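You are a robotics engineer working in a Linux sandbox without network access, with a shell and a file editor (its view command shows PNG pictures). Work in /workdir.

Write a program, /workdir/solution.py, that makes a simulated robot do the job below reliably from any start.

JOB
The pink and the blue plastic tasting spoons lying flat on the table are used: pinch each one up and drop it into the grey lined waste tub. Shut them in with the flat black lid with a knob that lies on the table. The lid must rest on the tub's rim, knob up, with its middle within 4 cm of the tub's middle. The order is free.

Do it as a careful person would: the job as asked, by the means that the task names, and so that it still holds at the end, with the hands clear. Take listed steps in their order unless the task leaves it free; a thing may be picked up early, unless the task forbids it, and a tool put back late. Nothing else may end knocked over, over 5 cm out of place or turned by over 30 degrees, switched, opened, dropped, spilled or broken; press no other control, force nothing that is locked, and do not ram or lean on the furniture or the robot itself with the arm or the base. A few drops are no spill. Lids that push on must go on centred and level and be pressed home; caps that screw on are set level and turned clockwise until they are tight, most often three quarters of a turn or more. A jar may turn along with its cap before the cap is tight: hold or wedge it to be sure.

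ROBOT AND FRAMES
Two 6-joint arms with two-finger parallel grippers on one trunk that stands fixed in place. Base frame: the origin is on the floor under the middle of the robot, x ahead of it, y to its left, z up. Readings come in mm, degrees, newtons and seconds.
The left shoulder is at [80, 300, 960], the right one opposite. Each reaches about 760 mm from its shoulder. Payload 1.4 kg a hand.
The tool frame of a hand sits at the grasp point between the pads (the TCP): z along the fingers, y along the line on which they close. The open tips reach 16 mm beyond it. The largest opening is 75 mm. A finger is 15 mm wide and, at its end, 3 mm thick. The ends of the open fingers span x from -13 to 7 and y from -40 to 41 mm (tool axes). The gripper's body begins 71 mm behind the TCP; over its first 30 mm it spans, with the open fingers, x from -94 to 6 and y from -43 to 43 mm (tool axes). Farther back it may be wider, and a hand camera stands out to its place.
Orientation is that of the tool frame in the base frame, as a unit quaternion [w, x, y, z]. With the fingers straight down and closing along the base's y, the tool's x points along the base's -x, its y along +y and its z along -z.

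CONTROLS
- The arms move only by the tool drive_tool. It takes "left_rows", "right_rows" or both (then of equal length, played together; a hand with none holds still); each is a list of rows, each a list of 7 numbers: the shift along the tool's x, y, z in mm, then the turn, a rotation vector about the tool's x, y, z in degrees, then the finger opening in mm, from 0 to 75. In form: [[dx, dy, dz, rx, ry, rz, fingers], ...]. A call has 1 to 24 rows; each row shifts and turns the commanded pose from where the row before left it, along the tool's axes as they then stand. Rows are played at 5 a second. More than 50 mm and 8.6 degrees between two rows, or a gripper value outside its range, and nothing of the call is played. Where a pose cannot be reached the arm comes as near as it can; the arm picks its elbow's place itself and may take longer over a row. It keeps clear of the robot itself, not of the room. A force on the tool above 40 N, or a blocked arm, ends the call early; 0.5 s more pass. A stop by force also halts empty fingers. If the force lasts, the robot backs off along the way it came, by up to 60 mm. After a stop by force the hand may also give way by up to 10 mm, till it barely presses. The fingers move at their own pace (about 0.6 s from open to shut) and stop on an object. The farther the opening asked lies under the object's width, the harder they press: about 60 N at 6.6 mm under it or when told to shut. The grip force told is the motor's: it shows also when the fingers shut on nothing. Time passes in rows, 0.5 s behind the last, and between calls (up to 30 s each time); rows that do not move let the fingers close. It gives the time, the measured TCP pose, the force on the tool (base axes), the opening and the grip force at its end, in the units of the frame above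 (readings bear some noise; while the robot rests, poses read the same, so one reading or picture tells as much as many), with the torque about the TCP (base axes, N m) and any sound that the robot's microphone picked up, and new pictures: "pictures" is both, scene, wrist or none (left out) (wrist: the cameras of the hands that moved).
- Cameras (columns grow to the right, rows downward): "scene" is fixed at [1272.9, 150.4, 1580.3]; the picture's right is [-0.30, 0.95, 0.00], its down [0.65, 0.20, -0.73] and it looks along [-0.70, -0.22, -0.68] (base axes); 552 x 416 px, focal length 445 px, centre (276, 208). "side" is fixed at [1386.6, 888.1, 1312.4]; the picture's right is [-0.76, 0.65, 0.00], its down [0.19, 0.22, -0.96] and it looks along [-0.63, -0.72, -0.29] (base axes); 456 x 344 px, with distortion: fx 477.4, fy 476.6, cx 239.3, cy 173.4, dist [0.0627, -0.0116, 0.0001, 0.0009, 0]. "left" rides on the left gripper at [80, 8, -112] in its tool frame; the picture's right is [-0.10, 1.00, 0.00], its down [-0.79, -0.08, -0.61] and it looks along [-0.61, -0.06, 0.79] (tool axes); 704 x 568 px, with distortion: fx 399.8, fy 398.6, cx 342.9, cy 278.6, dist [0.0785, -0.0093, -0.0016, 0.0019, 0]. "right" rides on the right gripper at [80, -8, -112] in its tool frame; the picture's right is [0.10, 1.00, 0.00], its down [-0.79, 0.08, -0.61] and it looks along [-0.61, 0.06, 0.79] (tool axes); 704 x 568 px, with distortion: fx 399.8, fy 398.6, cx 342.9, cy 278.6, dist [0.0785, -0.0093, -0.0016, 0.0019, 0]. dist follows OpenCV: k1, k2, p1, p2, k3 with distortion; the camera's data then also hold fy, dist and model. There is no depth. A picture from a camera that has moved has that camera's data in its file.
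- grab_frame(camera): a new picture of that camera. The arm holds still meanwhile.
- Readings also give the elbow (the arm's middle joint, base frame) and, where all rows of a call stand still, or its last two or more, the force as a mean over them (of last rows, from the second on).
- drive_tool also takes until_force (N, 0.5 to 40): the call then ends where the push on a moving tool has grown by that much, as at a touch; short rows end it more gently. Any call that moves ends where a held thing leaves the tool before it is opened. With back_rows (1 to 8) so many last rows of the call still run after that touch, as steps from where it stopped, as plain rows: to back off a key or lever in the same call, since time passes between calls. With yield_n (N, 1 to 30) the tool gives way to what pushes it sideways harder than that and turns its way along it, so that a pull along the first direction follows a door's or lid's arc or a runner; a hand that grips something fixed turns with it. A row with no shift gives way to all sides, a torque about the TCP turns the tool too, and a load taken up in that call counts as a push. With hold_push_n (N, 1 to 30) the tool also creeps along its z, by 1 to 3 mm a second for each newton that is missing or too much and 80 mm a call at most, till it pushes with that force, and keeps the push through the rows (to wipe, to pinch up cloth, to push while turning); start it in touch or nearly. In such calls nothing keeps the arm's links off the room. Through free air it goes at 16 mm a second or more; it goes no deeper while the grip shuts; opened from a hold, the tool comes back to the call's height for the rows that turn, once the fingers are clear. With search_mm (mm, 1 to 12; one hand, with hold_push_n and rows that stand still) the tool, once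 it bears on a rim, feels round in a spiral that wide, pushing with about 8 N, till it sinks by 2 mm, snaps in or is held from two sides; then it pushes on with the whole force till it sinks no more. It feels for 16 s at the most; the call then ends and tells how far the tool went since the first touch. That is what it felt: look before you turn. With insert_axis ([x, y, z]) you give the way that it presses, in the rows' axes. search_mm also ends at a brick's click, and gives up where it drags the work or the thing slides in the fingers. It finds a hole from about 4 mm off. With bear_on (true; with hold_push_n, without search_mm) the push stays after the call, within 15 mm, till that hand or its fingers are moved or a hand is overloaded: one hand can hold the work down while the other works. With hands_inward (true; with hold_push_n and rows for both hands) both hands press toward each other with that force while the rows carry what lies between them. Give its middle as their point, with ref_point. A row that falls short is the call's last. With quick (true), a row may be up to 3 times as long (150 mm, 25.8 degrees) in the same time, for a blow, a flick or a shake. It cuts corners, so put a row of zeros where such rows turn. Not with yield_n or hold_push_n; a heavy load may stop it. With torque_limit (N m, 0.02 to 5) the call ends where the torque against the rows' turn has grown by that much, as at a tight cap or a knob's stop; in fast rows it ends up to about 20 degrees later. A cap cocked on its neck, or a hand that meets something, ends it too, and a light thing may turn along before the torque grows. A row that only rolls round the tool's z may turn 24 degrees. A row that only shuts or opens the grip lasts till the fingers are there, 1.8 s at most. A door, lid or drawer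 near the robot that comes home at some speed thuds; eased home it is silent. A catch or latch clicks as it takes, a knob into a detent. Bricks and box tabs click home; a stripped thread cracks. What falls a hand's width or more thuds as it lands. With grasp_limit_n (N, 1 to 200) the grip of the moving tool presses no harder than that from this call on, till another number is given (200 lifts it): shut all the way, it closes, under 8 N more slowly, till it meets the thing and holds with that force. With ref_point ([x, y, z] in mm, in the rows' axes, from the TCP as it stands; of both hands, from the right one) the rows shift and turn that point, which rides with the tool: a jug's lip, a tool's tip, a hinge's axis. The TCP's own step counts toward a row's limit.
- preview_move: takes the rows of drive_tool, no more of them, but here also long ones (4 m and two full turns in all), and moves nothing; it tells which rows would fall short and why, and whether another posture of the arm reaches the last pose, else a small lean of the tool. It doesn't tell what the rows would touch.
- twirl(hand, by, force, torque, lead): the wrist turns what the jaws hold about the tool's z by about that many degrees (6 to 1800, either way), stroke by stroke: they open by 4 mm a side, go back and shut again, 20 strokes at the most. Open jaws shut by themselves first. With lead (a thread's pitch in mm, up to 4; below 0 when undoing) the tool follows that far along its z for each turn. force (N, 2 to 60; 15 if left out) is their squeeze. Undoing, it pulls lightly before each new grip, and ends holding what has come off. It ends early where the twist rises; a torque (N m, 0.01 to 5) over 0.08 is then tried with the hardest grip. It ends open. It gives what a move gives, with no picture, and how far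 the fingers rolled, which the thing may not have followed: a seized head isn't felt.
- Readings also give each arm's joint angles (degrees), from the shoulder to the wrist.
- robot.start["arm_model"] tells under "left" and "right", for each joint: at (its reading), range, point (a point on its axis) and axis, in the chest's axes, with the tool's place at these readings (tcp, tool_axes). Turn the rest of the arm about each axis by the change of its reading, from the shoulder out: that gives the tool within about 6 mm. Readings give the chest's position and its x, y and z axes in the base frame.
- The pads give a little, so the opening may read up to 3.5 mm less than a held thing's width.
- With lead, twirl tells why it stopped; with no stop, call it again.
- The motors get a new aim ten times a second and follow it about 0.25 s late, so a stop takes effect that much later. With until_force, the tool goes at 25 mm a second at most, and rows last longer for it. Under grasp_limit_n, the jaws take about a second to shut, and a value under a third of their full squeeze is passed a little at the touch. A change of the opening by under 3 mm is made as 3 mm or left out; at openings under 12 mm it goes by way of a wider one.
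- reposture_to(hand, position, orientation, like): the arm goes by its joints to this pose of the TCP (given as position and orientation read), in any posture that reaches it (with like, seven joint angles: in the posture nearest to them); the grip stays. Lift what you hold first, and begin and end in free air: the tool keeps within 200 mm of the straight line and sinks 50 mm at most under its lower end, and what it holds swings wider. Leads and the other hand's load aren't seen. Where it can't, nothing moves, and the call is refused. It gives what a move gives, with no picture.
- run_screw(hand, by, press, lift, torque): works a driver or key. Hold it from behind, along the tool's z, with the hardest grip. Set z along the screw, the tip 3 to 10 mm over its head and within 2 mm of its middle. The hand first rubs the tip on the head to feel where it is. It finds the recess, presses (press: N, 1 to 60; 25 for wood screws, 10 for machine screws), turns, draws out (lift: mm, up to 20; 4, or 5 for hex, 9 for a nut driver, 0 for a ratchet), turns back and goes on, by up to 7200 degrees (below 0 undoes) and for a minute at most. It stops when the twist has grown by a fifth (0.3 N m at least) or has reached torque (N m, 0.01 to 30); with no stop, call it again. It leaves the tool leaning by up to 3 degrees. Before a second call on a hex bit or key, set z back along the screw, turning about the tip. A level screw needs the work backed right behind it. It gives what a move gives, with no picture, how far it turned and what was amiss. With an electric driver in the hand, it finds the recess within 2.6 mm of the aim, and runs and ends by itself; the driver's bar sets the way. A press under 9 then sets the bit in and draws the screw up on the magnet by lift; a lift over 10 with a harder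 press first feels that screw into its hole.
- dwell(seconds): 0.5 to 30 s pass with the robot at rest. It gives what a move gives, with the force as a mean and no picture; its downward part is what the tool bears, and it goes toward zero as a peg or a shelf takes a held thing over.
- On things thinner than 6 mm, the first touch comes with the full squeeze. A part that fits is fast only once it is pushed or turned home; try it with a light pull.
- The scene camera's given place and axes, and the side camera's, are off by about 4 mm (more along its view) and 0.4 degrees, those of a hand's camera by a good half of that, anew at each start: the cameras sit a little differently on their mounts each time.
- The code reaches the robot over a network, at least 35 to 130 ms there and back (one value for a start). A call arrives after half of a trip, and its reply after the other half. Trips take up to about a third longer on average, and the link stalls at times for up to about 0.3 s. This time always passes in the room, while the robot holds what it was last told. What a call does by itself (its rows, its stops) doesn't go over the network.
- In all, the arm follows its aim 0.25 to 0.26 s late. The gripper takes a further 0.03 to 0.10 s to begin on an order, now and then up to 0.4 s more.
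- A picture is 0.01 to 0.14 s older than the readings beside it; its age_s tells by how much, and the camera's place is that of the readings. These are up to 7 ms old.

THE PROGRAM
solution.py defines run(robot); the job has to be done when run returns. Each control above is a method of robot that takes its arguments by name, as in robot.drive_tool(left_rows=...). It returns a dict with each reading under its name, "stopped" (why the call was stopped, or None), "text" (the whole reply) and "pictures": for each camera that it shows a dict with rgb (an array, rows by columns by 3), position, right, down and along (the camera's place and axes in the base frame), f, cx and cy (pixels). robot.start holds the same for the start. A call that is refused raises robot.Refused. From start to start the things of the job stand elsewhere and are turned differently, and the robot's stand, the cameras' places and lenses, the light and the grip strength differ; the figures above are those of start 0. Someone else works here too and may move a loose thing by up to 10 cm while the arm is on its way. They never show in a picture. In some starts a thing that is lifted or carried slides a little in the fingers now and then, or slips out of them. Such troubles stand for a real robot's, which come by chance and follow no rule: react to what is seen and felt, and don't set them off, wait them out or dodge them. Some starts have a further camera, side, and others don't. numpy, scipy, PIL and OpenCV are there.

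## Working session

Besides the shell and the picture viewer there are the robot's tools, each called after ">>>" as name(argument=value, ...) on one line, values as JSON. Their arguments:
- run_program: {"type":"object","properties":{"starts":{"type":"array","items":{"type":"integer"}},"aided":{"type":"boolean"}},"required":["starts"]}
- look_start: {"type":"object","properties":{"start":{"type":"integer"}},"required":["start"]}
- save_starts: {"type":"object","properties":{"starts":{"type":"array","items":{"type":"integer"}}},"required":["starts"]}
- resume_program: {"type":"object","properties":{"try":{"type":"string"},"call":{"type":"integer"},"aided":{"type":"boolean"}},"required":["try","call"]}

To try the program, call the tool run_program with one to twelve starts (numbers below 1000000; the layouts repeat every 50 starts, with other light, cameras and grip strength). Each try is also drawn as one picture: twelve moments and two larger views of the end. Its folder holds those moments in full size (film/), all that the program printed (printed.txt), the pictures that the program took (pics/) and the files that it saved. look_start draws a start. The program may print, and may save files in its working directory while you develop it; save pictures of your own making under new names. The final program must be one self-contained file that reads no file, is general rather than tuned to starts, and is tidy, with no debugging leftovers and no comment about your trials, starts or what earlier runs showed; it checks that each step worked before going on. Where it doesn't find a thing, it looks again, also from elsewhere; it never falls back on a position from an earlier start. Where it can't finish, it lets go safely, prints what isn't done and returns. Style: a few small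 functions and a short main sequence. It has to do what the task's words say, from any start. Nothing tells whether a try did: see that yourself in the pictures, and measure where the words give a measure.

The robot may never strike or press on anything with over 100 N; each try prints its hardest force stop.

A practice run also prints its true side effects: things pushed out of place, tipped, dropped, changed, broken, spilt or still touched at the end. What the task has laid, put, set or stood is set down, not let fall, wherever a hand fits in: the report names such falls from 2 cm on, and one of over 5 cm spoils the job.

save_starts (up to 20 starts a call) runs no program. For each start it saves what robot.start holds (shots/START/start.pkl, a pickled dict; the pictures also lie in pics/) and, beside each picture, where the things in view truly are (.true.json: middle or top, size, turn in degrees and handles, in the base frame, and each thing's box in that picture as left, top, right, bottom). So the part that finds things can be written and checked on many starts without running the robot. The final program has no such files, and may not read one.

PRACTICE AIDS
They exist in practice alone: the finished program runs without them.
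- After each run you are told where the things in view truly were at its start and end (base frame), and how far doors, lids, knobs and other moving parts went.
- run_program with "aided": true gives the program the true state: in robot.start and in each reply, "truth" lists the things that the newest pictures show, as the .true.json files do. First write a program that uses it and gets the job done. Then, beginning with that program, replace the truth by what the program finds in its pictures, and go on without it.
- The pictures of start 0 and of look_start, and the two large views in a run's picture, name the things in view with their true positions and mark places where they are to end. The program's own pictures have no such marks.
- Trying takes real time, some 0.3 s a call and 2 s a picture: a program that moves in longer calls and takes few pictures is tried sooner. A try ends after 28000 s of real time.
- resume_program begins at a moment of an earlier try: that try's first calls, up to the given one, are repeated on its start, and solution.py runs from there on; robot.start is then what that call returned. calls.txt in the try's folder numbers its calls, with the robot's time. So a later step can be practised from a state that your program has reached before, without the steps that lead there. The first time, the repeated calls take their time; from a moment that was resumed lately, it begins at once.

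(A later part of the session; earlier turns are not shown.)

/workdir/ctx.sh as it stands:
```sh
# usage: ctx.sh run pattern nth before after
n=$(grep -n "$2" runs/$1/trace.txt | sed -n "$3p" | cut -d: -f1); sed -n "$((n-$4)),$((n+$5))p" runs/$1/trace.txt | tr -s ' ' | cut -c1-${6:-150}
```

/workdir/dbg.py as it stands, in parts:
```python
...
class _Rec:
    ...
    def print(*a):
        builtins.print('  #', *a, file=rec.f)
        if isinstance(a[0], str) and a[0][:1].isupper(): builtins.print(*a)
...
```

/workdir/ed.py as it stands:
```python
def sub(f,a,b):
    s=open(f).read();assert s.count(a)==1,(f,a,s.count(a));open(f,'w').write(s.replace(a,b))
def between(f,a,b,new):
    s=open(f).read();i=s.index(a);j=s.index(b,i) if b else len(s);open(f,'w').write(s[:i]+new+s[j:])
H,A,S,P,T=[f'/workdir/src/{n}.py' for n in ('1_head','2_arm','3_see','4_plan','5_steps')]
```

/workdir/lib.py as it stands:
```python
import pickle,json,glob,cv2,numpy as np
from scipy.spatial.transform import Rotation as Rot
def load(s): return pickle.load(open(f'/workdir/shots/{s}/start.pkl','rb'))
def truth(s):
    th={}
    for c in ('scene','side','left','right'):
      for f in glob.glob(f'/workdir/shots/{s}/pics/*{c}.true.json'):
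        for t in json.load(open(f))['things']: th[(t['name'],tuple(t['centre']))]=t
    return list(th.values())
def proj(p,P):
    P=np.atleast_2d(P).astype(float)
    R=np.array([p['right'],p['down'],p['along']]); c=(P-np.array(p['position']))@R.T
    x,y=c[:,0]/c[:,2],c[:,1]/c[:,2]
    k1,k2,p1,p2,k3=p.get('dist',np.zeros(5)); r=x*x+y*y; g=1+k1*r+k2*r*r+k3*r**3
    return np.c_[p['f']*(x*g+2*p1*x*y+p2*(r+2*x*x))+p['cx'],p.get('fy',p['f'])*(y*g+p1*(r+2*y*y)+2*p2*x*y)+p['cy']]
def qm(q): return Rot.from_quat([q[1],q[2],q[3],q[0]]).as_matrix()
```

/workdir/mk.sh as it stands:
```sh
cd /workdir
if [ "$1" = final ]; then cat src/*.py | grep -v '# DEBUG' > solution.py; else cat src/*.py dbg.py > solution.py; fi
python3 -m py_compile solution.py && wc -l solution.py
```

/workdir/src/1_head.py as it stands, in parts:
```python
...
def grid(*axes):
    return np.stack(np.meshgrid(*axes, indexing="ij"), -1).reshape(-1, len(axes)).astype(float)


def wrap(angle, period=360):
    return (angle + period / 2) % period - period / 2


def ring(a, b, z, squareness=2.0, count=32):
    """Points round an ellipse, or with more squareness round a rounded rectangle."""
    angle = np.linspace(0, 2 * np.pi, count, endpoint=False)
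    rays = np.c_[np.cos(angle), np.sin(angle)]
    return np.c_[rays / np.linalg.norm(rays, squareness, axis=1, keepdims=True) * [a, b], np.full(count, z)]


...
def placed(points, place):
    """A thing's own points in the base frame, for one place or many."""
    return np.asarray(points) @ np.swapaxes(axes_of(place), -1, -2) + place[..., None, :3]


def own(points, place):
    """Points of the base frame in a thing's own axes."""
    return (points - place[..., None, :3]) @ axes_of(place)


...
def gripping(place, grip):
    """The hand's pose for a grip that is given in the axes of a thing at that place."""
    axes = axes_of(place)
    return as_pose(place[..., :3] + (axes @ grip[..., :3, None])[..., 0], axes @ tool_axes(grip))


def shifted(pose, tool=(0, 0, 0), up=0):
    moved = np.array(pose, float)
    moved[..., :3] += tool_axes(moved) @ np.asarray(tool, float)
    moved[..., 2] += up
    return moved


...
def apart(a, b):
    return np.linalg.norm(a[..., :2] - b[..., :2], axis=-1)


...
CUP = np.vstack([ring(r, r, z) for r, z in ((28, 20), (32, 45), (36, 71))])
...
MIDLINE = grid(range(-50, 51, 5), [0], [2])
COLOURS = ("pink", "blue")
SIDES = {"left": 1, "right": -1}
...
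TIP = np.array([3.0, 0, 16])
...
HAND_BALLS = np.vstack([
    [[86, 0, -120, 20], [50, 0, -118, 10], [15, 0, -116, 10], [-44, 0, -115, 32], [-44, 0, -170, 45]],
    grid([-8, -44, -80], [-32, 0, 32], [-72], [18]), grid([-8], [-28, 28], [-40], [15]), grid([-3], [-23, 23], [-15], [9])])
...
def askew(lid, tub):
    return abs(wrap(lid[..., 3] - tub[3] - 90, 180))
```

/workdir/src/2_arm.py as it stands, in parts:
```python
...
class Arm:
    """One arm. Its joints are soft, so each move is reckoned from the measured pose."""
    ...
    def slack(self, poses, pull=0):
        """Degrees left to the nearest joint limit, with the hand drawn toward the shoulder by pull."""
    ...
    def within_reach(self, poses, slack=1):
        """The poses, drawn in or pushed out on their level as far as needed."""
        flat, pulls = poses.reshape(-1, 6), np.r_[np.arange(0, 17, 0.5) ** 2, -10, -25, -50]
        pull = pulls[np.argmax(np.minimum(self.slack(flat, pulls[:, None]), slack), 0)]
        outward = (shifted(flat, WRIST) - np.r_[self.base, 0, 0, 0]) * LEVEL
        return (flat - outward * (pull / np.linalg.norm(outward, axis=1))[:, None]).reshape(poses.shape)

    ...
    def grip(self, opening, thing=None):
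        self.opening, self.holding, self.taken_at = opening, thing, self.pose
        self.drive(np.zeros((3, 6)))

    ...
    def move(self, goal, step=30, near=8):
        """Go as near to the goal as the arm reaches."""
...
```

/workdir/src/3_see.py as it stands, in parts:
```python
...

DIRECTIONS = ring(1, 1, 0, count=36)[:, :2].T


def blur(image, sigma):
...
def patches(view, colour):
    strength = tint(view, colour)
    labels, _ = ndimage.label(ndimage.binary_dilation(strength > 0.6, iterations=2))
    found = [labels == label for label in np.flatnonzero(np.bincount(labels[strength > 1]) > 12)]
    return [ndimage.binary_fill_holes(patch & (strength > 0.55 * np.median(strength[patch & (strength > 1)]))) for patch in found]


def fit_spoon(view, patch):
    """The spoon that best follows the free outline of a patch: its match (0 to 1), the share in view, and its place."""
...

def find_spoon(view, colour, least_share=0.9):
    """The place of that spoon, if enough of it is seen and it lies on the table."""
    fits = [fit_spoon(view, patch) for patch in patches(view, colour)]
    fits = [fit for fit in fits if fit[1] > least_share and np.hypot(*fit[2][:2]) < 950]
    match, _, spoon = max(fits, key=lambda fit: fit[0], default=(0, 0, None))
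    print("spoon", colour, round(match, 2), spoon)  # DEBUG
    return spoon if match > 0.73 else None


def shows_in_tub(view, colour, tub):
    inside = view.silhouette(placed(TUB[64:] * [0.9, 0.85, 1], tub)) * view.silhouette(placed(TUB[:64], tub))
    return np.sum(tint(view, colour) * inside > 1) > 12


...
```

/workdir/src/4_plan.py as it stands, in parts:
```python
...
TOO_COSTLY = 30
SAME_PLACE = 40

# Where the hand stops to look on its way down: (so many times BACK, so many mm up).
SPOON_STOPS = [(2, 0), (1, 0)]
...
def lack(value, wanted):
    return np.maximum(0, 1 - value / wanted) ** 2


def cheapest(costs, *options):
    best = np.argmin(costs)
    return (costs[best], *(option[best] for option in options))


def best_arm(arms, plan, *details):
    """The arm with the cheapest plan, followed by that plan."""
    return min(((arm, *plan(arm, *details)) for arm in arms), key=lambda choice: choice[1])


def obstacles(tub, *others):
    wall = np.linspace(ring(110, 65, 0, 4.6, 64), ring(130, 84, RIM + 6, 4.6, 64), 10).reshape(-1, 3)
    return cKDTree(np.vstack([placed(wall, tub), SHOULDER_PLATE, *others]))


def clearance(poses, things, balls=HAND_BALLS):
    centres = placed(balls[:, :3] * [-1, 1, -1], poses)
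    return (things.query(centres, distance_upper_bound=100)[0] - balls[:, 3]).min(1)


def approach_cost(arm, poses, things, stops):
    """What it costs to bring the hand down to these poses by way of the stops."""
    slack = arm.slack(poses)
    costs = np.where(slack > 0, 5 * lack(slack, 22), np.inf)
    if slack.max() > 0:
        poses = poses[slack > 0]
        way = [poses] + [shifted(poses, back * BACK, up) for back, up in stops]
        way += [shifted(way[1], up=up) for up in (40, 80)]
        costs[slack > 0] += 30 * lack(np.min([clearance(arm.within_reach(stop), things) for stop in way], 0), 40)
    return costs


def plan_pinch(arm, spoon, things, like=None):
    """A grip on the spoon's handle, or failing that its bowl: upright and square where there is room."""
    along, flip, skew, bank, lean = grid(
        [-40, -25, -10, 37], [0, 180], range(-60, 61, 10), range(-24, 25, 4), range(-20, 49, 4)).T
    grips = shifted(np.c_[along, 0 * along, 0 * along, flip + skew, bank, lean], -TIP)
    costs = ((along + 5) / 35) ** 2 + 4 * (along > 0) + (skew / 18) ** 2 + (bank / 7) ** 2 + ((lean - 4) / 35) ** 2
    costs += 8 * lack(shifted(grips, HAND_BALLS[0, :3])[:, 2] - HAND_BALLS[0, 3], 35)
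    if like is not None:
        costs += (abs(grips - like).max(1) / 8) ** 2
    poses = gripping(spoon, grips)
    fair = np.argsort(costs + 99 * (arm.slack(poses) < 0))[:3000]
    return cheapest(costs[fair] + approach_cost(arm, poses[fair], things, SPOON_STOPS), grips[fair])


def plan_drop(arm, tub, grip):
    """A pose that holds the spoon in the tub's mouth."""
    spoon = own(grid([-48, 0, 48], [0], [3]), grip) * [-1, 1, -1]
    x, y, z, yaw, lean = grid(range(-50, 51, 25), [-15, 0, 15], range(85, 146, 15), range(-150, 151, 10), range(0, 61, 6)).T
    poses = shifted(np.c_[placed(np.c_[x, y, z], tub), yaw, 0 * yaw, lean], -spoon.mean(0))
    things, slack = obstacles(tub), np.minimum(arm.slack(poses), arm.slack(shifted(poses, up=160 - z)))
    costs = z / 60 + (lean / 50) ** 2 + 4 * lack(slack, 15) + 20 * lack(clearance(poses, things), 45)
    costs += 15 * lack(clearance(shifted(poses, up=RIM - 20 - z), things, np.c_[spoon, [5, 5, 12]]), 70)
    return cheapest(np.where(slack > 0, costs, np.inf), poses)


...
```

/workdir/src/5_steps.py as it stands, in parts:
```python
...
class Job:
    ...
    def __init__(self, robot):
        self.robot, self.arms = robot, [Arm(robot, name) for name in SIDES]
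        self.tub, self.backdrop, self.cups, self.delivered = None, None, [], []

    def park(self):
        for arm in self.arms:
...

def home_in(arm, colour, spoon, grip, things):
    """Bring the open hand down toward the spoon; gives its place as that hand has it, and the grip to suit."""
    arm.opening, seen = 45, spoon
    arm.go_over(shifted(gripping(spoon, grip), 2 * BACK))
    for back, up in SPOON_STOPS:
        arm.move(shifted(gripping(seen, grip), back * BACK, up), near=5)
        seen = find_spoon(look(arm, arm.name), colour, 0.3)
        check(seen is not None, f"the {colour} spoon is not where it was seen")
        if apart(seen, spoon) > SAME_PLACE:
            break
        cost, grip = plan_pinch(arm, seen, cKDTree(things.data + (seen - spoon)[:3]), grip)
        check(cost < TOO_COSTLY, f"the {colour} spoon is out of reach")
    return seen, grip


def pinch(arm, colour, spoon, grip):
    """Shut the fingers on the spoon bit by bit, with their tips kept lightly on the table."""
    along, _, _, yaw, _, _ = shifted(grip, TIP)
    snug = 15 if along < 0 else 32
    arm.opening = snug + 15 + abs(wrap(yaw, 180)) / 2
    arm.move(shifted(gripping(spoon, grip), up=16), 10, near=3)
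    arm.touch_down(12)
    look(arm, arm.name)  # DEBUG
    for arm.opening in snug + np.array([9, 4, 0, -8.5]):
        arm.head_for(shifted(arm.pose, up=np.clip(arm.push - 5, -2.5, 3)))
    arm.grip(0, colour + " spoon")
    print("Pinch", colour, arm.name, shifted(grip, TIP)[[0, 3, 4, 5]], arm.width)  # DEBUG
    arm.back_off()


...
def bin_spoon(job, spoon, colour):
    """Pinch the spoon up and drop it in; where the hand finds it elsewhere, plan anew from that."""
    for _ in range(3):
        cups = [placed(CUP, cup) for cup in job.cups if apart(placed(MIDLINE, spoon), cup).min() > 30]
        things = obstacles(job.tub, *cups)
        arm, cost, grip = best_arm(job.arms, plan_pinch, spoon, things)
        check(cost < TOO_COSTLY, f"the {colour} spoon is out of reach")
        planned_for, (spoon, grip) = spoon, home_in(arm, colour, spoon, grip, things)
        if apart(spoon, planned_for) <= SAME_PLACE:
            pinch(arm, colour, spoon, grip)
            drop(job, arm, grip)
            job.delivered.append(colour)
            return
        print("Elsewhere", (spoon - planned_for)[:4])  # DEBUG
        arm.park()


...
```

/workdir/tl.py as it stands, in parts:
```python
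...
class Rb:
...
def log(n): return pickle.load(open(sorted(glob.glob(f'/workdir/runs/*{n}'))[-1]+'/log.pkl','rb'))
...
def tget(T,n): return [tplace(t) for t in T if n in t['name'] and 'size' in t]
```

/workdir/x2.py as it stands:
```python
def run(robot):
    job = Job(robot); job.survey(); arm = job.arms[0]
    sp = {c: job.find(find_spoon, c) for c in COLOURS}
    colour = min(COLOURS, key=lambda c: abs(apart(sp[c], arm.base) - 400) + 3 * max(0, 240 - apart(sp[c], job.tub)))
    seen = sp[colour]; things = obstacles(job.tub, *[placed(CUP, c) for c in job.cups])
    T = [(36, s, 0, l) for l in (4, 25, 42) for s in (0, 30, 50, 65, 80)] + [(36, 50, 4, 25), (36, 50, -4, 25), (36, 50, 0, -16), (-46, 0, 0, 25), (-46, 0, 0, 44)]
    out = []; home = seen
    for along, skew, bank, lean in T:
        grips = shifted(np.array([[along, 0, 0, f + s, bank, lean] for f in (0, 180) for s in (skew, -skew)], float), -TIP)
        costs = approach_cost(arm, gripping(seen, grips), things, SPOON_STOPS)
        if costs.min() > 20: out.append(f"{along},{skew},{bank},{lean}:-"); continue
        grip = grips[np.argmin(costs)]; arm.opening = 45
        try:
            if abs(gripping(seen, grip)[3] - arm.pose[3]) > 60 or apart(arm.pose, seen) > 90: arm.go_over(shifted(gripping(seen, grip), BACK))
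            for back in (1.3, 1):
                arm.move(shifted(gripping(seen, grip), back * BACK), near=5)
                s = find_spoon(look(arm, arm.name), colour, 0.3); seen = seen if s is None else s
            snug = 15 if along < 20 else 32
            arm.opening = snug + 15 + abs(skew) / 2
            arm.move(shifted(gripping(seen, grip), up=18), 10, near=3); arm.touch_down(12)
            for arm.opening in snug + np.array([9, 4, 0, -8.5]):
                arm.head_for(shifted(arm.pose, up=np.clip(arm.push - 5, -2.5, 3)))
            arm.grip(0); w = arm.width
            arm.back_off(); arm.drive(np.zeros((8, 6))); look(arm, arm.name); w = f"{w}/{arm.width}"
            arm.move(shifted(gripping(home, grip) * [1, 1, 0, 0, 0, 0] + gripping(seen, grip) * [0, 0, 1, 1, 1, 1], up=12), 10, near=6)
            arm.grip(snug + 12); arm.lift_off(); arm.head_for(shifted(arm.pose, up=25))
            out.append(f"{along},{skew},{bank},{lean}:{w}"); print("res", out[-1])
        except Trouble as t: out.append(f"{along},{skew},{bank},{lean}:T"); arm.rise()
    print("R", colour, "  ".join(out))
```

```bash
cd /workdir && grep -h "# res" runs/016_*/trace.txt | tr '\n' ' '; sed -i 's/arm.opening = snug + 15 + abs(skew) \/ 2/arm.opening = snug + 15/; s/> 60 or apart/> 25 or apart/' x2.py; cat src/*.py x2.py dbg.py > solution.py
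```

```text
  # res 36,0,0,4:23.0/23.0   # res 36,30,0,4:25.1/25.1   # res 36,50,0,4:0.0/0.0   # res 36,50,0,4:0.0/0.0   # res 36,30,0,25:25.5/25.2   # res 36,50,0,25:0.0/0.0 
```

>>> run_program(starts=[53,67], aided=true)

```text
start 53: the program ran to its end; ended at 343 s after 237 calls; force stops 0; side effects: waste tub was pushed out of place; waste tub is still touched; picture: runs/017_start53/film.png
truly, at the start (base frame, mm): tasting spoon middle [529.0, 289.0, 752.0], turned -49.0 degrees; lined waste tub middle [442.0, 60.0, 810.0], turned 0.0 degrees; tasting spoon middle [698.0, 179.0, 752.0], turned 175.0 degrees; chocolate hopper lid middle [459.0, -266.0, 774.0], turned -27.0 degrees; sundae bowl middle [440.0, -570.0, 773.0], turned -90.0 degrees; blue striped paper cup middle [655.0, 440.0, 786.0], turned 60.0 degrees; data lead plug middle [728.0, -265.0, 753.0], turned -165.0 degrees; pink striped paper cup middle [655.0, 540.0, 786.0], turned 10.0 degrees; data lead plug middle [756.0, -452.0, 753.0], turned -140.0 degrees; kitchen scale tare button middle [614.0, -645.0, 769.0], slid to -0.0 (shut 0.0, open 2.0); sundae bowl middle [440.0, -705.0, 773.0], turned -90.0 degrees; kitchen scale middle [700.0, -590.0, 759.0], turned -90.0 degrees; paper cup middle [655.0, 640.0, 786.0], turned -40.0 degrees
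truly, at the end (base frame, mm): tasting spoon middle [423.0, 216.0, 752.0], turned 57.0 degrees; lined waste tub middle [303.0, -124.0, 808.0], turned -53.0 degrees; tasting spoon middle [698.0, 179.0, 752.0], turned 175.0 degrees; chocolate hopper lid middle [408.0, -397.0, 774.0], turned 2.0 degrees; blue striped paper cup middle [655.0, 440.0, 786.0], turned 60.0 degrees; sundae bowl middle [442.0, -589.0, 773.0], turned -98.0 degrees; sundae bowl middle [440.0, -705.0, 773.0], turned -90.0 degrees; pink striped paper cup middle [655.0, 540.0, 786.0], turned 10.0 degrees; tasting spoon middle [807.0, 495.0, 752.0], turned -85.0 degrees; kitchen scale tare button middle [614.0, -645.0, 769.0], slid to -0.0 (shut 0.0, open 2.0); paper cup middle [655.0, 640.0, 786.0], turned -40.0 degrees; measuring jug middle [470.0, -910.0, 822.0], turned -70.0 degrees; dial middle [630.0, -770.0, 798.0], turned to 0.0 degrees (shut 0.0, open 355.0); kitchen timer middle [630.0, -770.0, 767.0], turned -90.0 degrees; kitchen scale middle [700.0, -590.0, 759.0], turned -90.0 degrees; green striped paper cup middle [765.0, 640.0, 786.0], turned 160.0 degrees
truly, parts that move: kitchen scale tare button slides from 0 (shut) to 2 (open) mm: -0 at the start, -0 to -0 on the way, -0 at the end; dial turns from 0 (shut) to 355 (open) degrees: 0 at the start, 0 to 0 on the way, 0 at the end
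R pink 36,0,0,4:23.2/23.2  36,30,0,4:26.2/25.9  36,50,0,4:0.0/0.0  36,65,0,4:0.0/0.0  36,80,0,4:0.0/0.0  36,0,0,25:0.0/0.0  36,30,0,25:-  36,50,0,25:-  36,65,0,25:-  36,80,0,25:-  36,0,0,42:-  36,30,0,42:-  36,50,0,42:-  36,65,0,42:-  36,80,0,42:0.0/0.0  36,50,4,25:-  36,50,-4,25:-  36,50,0,-16:-  -46,0,0,25:-  -46,0,0,44:-
calls 238

start 67: the program ran to its end; ended at 598 s after 396 calls; force stops 0; side effects: paper cup tipped; paper cup tipped; paper cup was pushed out of place; paper cup was pushed out of place; picture: runs/017_start67/film.png
truly, at the start (base frame, mm): tasting spoon middle [432.0, 77.0, 752.0], turned 104.0 degrees; lined waste tub middle [564.0, -25.0, 810.0], turned 45.0 degrees; tasting spoon middle [481.0, 283.0, 752.0], turned 84.0 degrees; chocolate hopper lid middle [754.0, -339.0, 774.0], turned -19.0 degrees; blue striped paper cup middle [329.0, 315.0, 786.0], turned 105.0 degrees; pink striped paper cup middle [258.0, 385.0, 786.0], turned 55.0 degrees; tasting spoon middle [397.0, 461.0, 752.0], turned -40.0 degrees; paper cup middle [187.0, 456.0, 786.0], turned 5.0 degrees; green striped paper cup middle [265.0, 534.0, 786.0], turned -155.0 degrees; paper cup middle [120.0, 530.0, 786.0], turned -45.0 degrees; small white ice cream cup middle [753.0, 378.0, 804.0], turned -100.0 degrees; paper cup middle [198.0, 608.0, 786.0], turned 155.0 degrees; serving tray middle [357.0, 711.0, 758.0], turned -43.0 degrees
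truly, at the end (base frame, mm): tasting spoon middle [432.0, 77.0, 752.0], turned 104.0 degrees; lined waste tub middle [564.0, -25.0, 810.0], turned 45.0 degrees; tasting spoon middle [396.0, 215.0, 752.0], turned -130.0 degrees; chocolate hopper lid middle [754.0, -339.0, 774.0], turned -19.0 degrees; blue striped paper cup middle [243.0, 308.0, 779.0], turned 33.0 degrees; tasting spoon middle [397.0, 461.0, 752.0], turned -40.0 degrees; pink striped paper cup middle [266.0, 409.0, 779.0], turned 98.0 degrees; small white ice cream cup middle [753.0, 378.0, 804.0], turned -100.0 degrees; paper cup middle [187.0, 456.0, 786.0], turned 5.0 degrees; green striped paper cup middle [261.0, 542.0, 786.0], turned -157.0 degrees
R blue 36,0,0,4:23.2/22.9  36,30,0,4:25.8/25.5  36,50,0,4:28.4/28.4  36,65,0,4:30.2/30.2  36,80,0,4:0.0/0.0  36,0,0,25:4.1/4.1  36,30,0,25:0.0/0.0  36,50,0,25:0.0/0.0  36,65,0,25:0.0/0.0  36,80,0,25:-  36,0,0,42:0.0/0.0  36,30,0,42:T  36,50,0,42:-  36,65,0,42:-  36,80,0,42:-  36,50,4,25:-  36,50,-4,25:-  36,50,0,-16:0.0/0.0  -46,0,0,25:0.0/0.0  -46,0,0,44:-
calls 397
```

```bash
cd /workdir && cat > jumps.py <<'EOF'
from tl import *
for run in sys.argv[1:]:
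    L=log(run);last={}
    for i,(n,k,r) in enumerate(L):
        for h in SIDES:
            if h+'_rows' in k:
                a=Arm(Rb(r),h);p=a.pose;rows=np.array(k[h+'_rows'])
                if h in last and min(p[2],last[h][2])<900 and (abs(rows[:,3:6].sum(0)).max()>22 or apart(p,last[h])>70): print(run,i,len(rows),last[h].round(),p.round(),rows[:,:6].sum(0).round(),np.round(r[h+'_joint angles']))
                last[h]=p
EOF
python3 jumps.py 017_start53 017_start67 016_start65 | tr -s ' '
```

```text
017_start53 15 9 [435. 278. 964. -49. 1. 5.] [552. 262. 808. -49. 0. 4.] [-77. 78. 164. 1. 1. 1.] [ 7. 66. 0. 43. 69. 88. -42.]
017_start53 44 9 [552. 263. 804. -48. 1. 2.] [423. 280. 961. -48. 1. 3.] [ 94. -85. -160. 0. 0. 0.] [ 7. 25. 0. 78. 75. 89. -41.]
017_start53 46 9 [438. 270. 967. -19. 1. 5.] [551. 260. 810. -18. 1. 5.] [-97. 22. 165. -0. 1. -1.] [ 6. 67. 0. 39. 69. 90. -12.]
017_start53 163 8 [548. 264. 807. 25. -0. 6.] [459. 268. 961. 25. -0. 7.] [ 62. 42. -161. 0. 0. 0.] [ 3. 32. 0. 66. 75. 93. 28.]
017_start53 168 14 [544. 281. 804. -54. 3. 27.] [424. -39. 814. -45. 1. 30.] [-170. -299. 58. -2. -5. -9.] [43. 40. 0. 91. 18. 90. -2.]
017_start53 200 24 [419. -51. 831. -46. -0. 31.] [540. 172. 828. -46. 2. 32.] [ 75. 239. -26. -1. -1. 0.] [ 12. 39. 0. 90. 23. 74. -30.]
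017_start53 201 12 [540. 172. 828. -46. 2. 32.] [550. 265. 806. -46. 1. 32.] [ 61. 73. -13. 1. 0. -0.] [ 0. 43. 0. 88. 25. 69. -41.]
017_start53 233 24 [401. -86. 853. 33. -6. 40.] [527. 129. 823. 35. -7. 42.] [-157. 113. 161. 0. -3. -1.] [ 27. 39. 0. 95. 18. 124. 56.]
017_start53 234 16 [527. 129. 823. 35. -7. 42.] [548. 256. 805. 34. -7. 43.] [-62. 96. 64. 0. -1. 0.] [ 10. 36. 0. 107. 0. 115. 39.]
017_start67 45 8 [475. 311. 817. 87. 3. 0.] [394. 300. 960. 87. 3. 0.] [ 13. 86. -139. 0. 0. 0.] [-7. 17. 0. 90. 76. 91. 80.]
017_start67 194 12 [457. 385. 822. 95. 3. 22.] [485. 306. 789. 95. -0. 22.] [ 91. -19. 9. 2. 0. -0.] [ 2. 45. 0. 86. 52. 112. 98.]
017_start67 200 10 [480. 306. 806. 95. 2. 22.] [314. 310. 963. 95. 1. 22.] [ -75. 173. -129. 0. 0. 0.] [ 2. -2. 0. 109. 77. 112. 98.]
017_start67 225 13 [452. 409. 819. -55. -3. 27.] [486. 318. 790. -55. -1. 28.] [-65. -28. 81. -1. -0. 1.] [ -7. 38. 0. 99. 30. 65. -60.]
017_start67 232 6 [475. 312. 812. -55. -3. 26.] [448. 411. 807. -36. -3. 26.] [ 87. 47. -36. -9. -1. -17.] [-21. 32. 0. 104. 30. 67. -53.]
017_start67 234 5 [448. 411. 807. -36. -3. 26.] [456. 328. 803. -31. -4. 26.] [-43. -66. 30. -1. 1. -5.] [ -8. 30. 0. 110. 22. 72. -35.]
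017_start67 292 10 [313. 293. 964. -80. 0. 44.] [459. 346. 800. -81. -0. 45.] [140. 154. 98. 2. -0. 1.] [ -19. 44. 0. 90. 56. 46. -104.]
017_start67 320 9 [480. 318. 807. -81. -2. 45.] [386. 294. 961. -82. -2. 45.] [-112. -105. -100. 0. 0. 0.] [-14. 14. 0. 97. 76. 46. -98.]
017_start67 331 24 [407. 342. 787. 2. 3. 39.] [399. 364. 799. -28. 5. 41.] [ 19. 16. -15. 17. -1. 23.] [-18. 14. 0. 142. -11. 64. -40.]
017_start67 332 24 [399. 364. 799. -28. 5. 41.] [351. 386. 789. -63. 3. 38.] [ 31. -7. -22. 23. -1. 28.] [-29. 22. 0. 129. 28. 52. -93.]
017_start67 333 24 [351. 386. 789. -63. 3. 38.] [343. 392. 790. -81. 4. 38.] [ 16. -20. -16. 23. -2. 34.] [ -31. 27. 0. 121. 44. 53. -117.]
017_start67 334 21 [343. 392. 790. -81. 4. 38.] [346. 387. 790. -83. 4. 37.] [ 11. -21. -11. 17. -2. 26.] [ -29. 27. 0. 121. 45. 55. -118.]
017_start67 335 20 [346. 387. 790. -83. 4. 37.] [346. 381. 789. -85. 3. 36.] [ 14. -24. -14. 15. -3. 24.] [ -28. 27. 0. 121. 45. 56. -118.]
017_start67 336 19 [346. 381. 789. -85. 3. 36.] [346. 380. 789. -85. 3. 36.] [ 18. -25. -18. 14. -3. 23.] [ -27. 27. 0. 120. 45. 56. -118.]
017_start67 337 18 [346. 380. 789. -85. 3. 36.] [346. 379. 789. -86. 3. 35.] [ 19. -26. -19. 13. -4. 23.] [ -27. 27. 0. 120. 45. 56. -118.]
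017_start67 341 8 [259. 375. 962. 48. -4. -9.] [328. 412. 814. 49. -5. -10.] [-97. -14. 136. -0. 1. -0.] [-30. 30. 0. 108. 49. 82. 18.]
017_start67 361 22 [320. 411. 830. 48. -3. -11.] [481. 312. 796. 48. -5. -8.] [ -36. -183. 51. 1. -2. 0.] [-9. 52. 0. 73. 57. 81. 39.]
017_start67 367 9 [472. 304. 812. 49. -3. -10.] [346. 286. 962. 49. -4. -10.] [ 126. 77. -132. 0. 0. 0.] [-8. 14. 0. 95. 76. 81. 40.]
017_start67 391 24 [304. 465. 821. 98. -8. 26.] [464. 274. 797. 99. -8. 25.] [ 213. -122. -51. 0. -0. -0.] [ 9. 36. 0. 100. 44. 116. 109.]
016_start65 15 10 [ 431. 228. 960. -124. -0. 4.] [ 578. 185. 810. -124. -1. 4.] [ 60. 149. 148. -0. 0. -0.] [ 16. 74. 0. 26. 82. 86. -108.]
016_start65 49 10 [ 555. 190. 803. -127. -4. 7.] [ 392. 236. 962. -127. -5. 7.] [ -79. -169. -136. 0. 0. 0.] [ 16. 17. 0. 88. 81. 85. -112.]
```

```bash
cd /workdir && sh ctx.sh 017_start53 "^168 " 1 3 0; sh ctx.sh 017_start67 "^194 " 1 7 0;  cat > e8.py <<'EOF'
from ed import *
between(P,'def plan_pinch','def plan_drop','''def plan_pinch(arm, spoon, things, missed, like=None):
    """A grip on the handle, unlike those that missed. The tips ride over it if they bank, or if they lean and are askew."""
    along, flip, skew, bank, lean = grid(
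        range(-42, 7, 16), [0, 180], range(-42, 43, 7), range(-12, 13, 3), range(-28, 49, 4)).T
    grips = shifted(np.c_[along, 0 * along, 0 * along, flip + skew, bank, lean], -TIP)
    costs = ((along + 8) / 30) ** 2 + (skew / 25) ** 2 + (bank / 7) ** 2 + ((lean - 4) / 35) ** 2
    costs += (bank / 6.5) ** 4 + (skew / 20) ** 4 * (abs(lean) + 3) / 8
    costs += 8 * lack(shifted(grips, HAND_BALLS[0, :3])[:, 2] - HAND_BALLS[0, 3], 35)
    costs += sum(4 * lack(np.linalg.norm((grips - grip) * [0.5, 0, 0, 1, 3, 0.5], axis=1), 40) for grip in missed)
    if like is not None:
        costs += (abs(grips - like).max(1) / 8) ** 2
    poses = gripping(spoon, grips)
    fair = np.argsort(costs + 99 * (arm.slack(poses) < 0))[:3000]
    return cheapest(costs[fair] + approach_cost(arm, poses[fair], things, SPOON_STOPS), grips[fair])


''')
sub(P,'''30 * lack(np.min([clearance(arm.within_reach(stop), things) for stop in way], 0), 40)''','''18 * lack(np.min([clearance(arm.within_reach(stop), things) for stop in way], 0), 35)''')
between(S,'def find_spoon','def shows_in_tub','''def find_spoon(view, colour, expected=np.full(6, np.inf)):
    """That spoon's place on the table. Only where it is expected will a part of it do."""
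    fits = [fit_spoon(view, patch) for patch in patches(view, colour)]
    fits = [(match, place) for match, share, place in fits
            if share > (0.3 if apart(place, expected) < SAME_PLACE else 0.9) and np.hypot(*place[:2]) < 950]
    match, spoon = max(fits, key=lambda fit: fit[0], default=(0, None))
    print("spoon", colour, round(match, 2), spoon)  # DEBUG
    return spoon if match > 0.73 else None


''')
sub(P,'SAME_PLACE = 40\n','')
sub(S,'DIRECTIONS = ring(1, 1, 0, count=36)[:, :2].T\n','DIRECTIONS = ring(1, 1, 0, count=36)[:, :2].T\nSAME_PLACE = 40\n')
sub(T,'colour, 0.3)','colour, spoon)')
EOF
python3 e8.py; cat > t41.py <<'EOF'
from tl import *
import multiprocessing as mp
def scene(s):
    T=truth(s);d=load(s);arms=[Arm(Rb(d),h) for h in SIDES];tub=tget(T,'tub')[0]
    cups=[np.r_[c[:2],750,0,0,0] for c in tget(T,'striped')]
    return arms,tub,cups,tget(T,'spoon')[:2],tget(T,'lid')[0]
def job(s):
    arms,tub,cups,sp,lid=scene(s);things=obstacles(tub,*[placed(CUP,c) for c in cups]);o=[]
    for p in sp:
        a,c,g=best_arm(arms,plan_pinch,p,things,[]);pose=gripping(p,g)[None]
        o.append((c,f'{s} {own(p[:3],tub)[0,:2].round()} {wrap(p[3]-tub[3]):.0f} {a.name} {c:.1f} {shifted(g,TIP)[[0,3,4,5]]} clear {clearance(pose,things)[0]:.0f} slack {a.slack(pose)[0]:.0f}'))
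    return o
if __name__=='__main__':
    R=sorted(sum(mp.Pool(2).map(job,range(30)),[]))[::-1]
    for r in R[:14]: print(r[1])
EOF
python3 t41.py | tr -s ' '
```

```text
166 t=232 l n=8 [544.5 281.2 804. -54.5 3.3 27.1] w=44.3 g=0 F=[-0.6, -0.8, 2.1] 
167 grab_frame left
 # spoon pink 0.76 [415.5 -39.3 777.3 314.1 0.8 7. ]
168 t=236 l n=14 [423.7 -39.4 813.9 -45.5 1. 30.4] w=44.0 g=0 F=[8.6, -4.9, -1.9] 
187 t=256 l n=3 [467.6 395.6 768.6 95.4 -0.5 22.3] w=4.1 g=55 F=[-1.8, -0.3, 3.8] 
188 t=257 l n=3 [466.8 396.2 769.2 95.5 -0.3 22.3] w=4.1 g=55 F=[-1.1, 0.2, -1.3] 
189 t=259 l n=3 [460.2 394.8 769.5 95.6 1.4 22.3] w=4.1 g=55 F=[-1.5, -0.4, -0.9] 
190 t=260 l n=3 [454.6 393.7 772.1 95.5 2.7 22.1] w=4.1 g=55 F=[-3.6, 0.5, -2.2] 
191 t=262 l n=8 [457.1 385.2 821.8 95.3 2.8 22.2] w=4.1 g=55 F=[0.6, 0.5, -1.2] 
192 t=264 l n=8 [457.3 385.2 821.9 95.3 2.8 22.2] w=4.1 g=55 F=[1.0, 1.7, -2.2] 
193 grab_frame left
194 t=267 l n=12 [484.7 305.9 788.9 95. -0.1 21.8] w=4.1 g=55 F=[-4.5, 0.6, 0.6] 
2 [213. 66.] 176 left 7.4 [-42. 166. -6. 40.] clear 31 slack 14
4 [ 5. 134.] -13 left 4.4 [-42. 187. 3. -28.] clear 29 slack 10
18 [316. 195.] -43 left 3.6 [-42. 7. 3. 40.] clear 43 slack 13
10 [171. 173.] 108 left 2.8 [ 6. 187. 3. 40.] clear 69 slack 12
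10 [-30. 144.] -26 left 2.4 [-26. -7. -3. 40.] clear 30 slack 35
6 [ 86. 162.] -80 left 1.5 [-42. -7. 0. 8.] clear 32 slack 55
3 [261. 119.] 175 left 1.4 [ 6. 180. 0. 40.] clear 45 slack 22
17 [-16. 165.] 59 left 1.0 [ 6. 180. 0. 32.] clear 32 slack 59
20 [ 17. 170.] -44 left 0.9 [-26. 7. -3. 16.] clear 32 slack 44
5 [ 35. 163.] 105 left 0.9 [ 6. 180. 0. 32.] clear 36 slack 36
4 [-185. 278.] -21 left 0.8 [-10. 0. 0. -28.] clear 35 slack 39
14 [ 10. 170.] 67 left 0.8 [ 6. 180. 0. 28.] clear 32 slack 54
9 [-124. 338.] -36 left 0.6 [-10. 0. 0. -20.] clear 32 slack 45
11 [161. 151.] -95 left 0.3 [-10. 0. 0. 24.] clear 35 slack 53
```

```bash
cd /workdir && cat > e9.py <<'EOF'
from ed import *
sub(P,'range(-28, 49, 4)','range(-24, 49, 4)')
sub(T,'def home_in(arm, colour, spoon, grip, things):','def home_in(arm, colour, spoon, grip, things, missed):')
sub(T,'(seen - spoon)[:3]), grip)','(seen - spoon)[:3]), missed, grip)')
between(T,'    along, _, _, yaw','    arm.move(shifted(gripping(spoon, grip), up=16)','    arm.opening = 30 + abs(wrap(grip[3], 180)) / 2\n')
sub(T,'snug + np.array([9, 4, 0, -8.5])','(24, 19, 15, 6.5)')
sub(T,'plan_pinch, spoon, things)','plan_pinch, spoon, things, job.tried[colour])')
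sub(T,'home_in(arm, colour, spoon, grip, things)\n','home_in(arm, colour, spoon, grip, things, job.tried[colour])\n')
sub(T,'            pinch(arm, colour, spoon, grip)\n','            job.tried[colour].append(grip)\n            pinch(arm, colour, spoon, grip)\n')
sub(T,'= None, None, [], []\n','= None, None, [], []\n        self.tried = {colour: [] for colour in COLOURS}\n')
EOF
python3 e9.py; sh mk.sh; cat > t42.py <<'EOF'
from t41 import *
def job(s):
    arms,tub,cups,sp,lid=scene(s);things=obstacles(tub,*[placed(CUP,c) for c in cups]);o=[];rng=np.random.default_rng(s)
    for p0 in sp*4:
        an=rng.uniform(0,7);p=p0+np.r_[rng.uniform(50,100)*np.array([np.cos(an),np.sin(an)]),0,rng.uniform(-50,50),0,0]
        m=placed(MIDLINE,p);g0=(abs(own(m,tub)[:,:2])-[130,84]).max(1).min()
        if g0<15 or min([apart(m,c).min() for c in cups]+[99])<50 or (abs(own(m,lid)[:,:2])-[96,144]).max(1).min()<15: continue
        a,c,g=best_arm(arms,plan_pinch,p,things,[]);pose=gripping(p,g)[None]
        o.append((c,f'{s} {p[:2].round()} {own(p[:3],tub)[0,:2].round()} {wrap(p[3]-tub[3]):.0f} gap {g0:.0f} {a.name} {c:.1f} {shifted(g,TIP)[[0,3,4,5]]} clear {clearance(pose,things)[0]:.0f} slack {a.slack(pose)[0]:.0f}'))
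    return o
if __name__=='__main__':
    R=sorted(sum(mp.Pool(2).map(job,range(30)),[]))[::-1];print(len(R))
    for r in R[:14]: print(r[1])
EOF
python3 t42.py | tr -s ' '
```

```text
948 solution.py
213
18 [815. 199.] [402. 210.] -26 gap 226 left inf [-10. 0. 0. 4.] clear inf slack -10
18 [811. 238.] [398. 249.] -37 gap 228 left inf [-10. 0. 0. 4.] clear inf slack -10
10 [743. 232.] [255. 210.] 92 gap 125 left inf [-10. 0. 0. 4.] clear 43 slack -10
18 [700. 99.] [287. 110.] -92 gap 155 left 48.1 [-10. 28. 12. 48.] clear inf slack 9
10 [697. 260.] [209. 238.] 72 gap 107 left 31.9 [ 6. -28. -9. 40.] clear 51 slack 13
2 [625. 6.] [204. -12.] 141 gap 36 left 28.4 [-10. 173. 3. 40.] clear 4 slack 18
3 [757. 205.] [320. 145.] -170 gap 141 left 25.5 [ 6. 173. -12. 48.] clear 79 slack 1
8 [171. 285.] [-10. 440.] -122 gap 314 left 25.1 [-10. 166. 6. 0.] clear -2 slack 5
4 [113. 182.] [-240. 349.] 27 gap 242 left 23.5 [-42. 194. 6. 4.] clear -2 slack 15
8 [168. 215.] [-61. 393.] -143 gap 279 left 22.6 [-10. 7. -6. 4.] clear -2 slack 12
3 [754. 212.] [317. 152.] 156 gap 141 left 12.0 [ 6. 187. 6. 48.] clear inf slack 2
2 [698. 132.] [277. 114.] -161 gap 100 left 11.0 [ 6. 159. -6. 40.] clear 41 slack 15
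15 [645. 213.] [297. 25.] -146 gap 125 left 8.3 [-10. -21. 6. -16.] clear 47 slack 6
3 [747. 229.] [310. 169.] 177 gap 130 left 6.9 [ 6. 180. 0. 48.] clear inf slack 13
```

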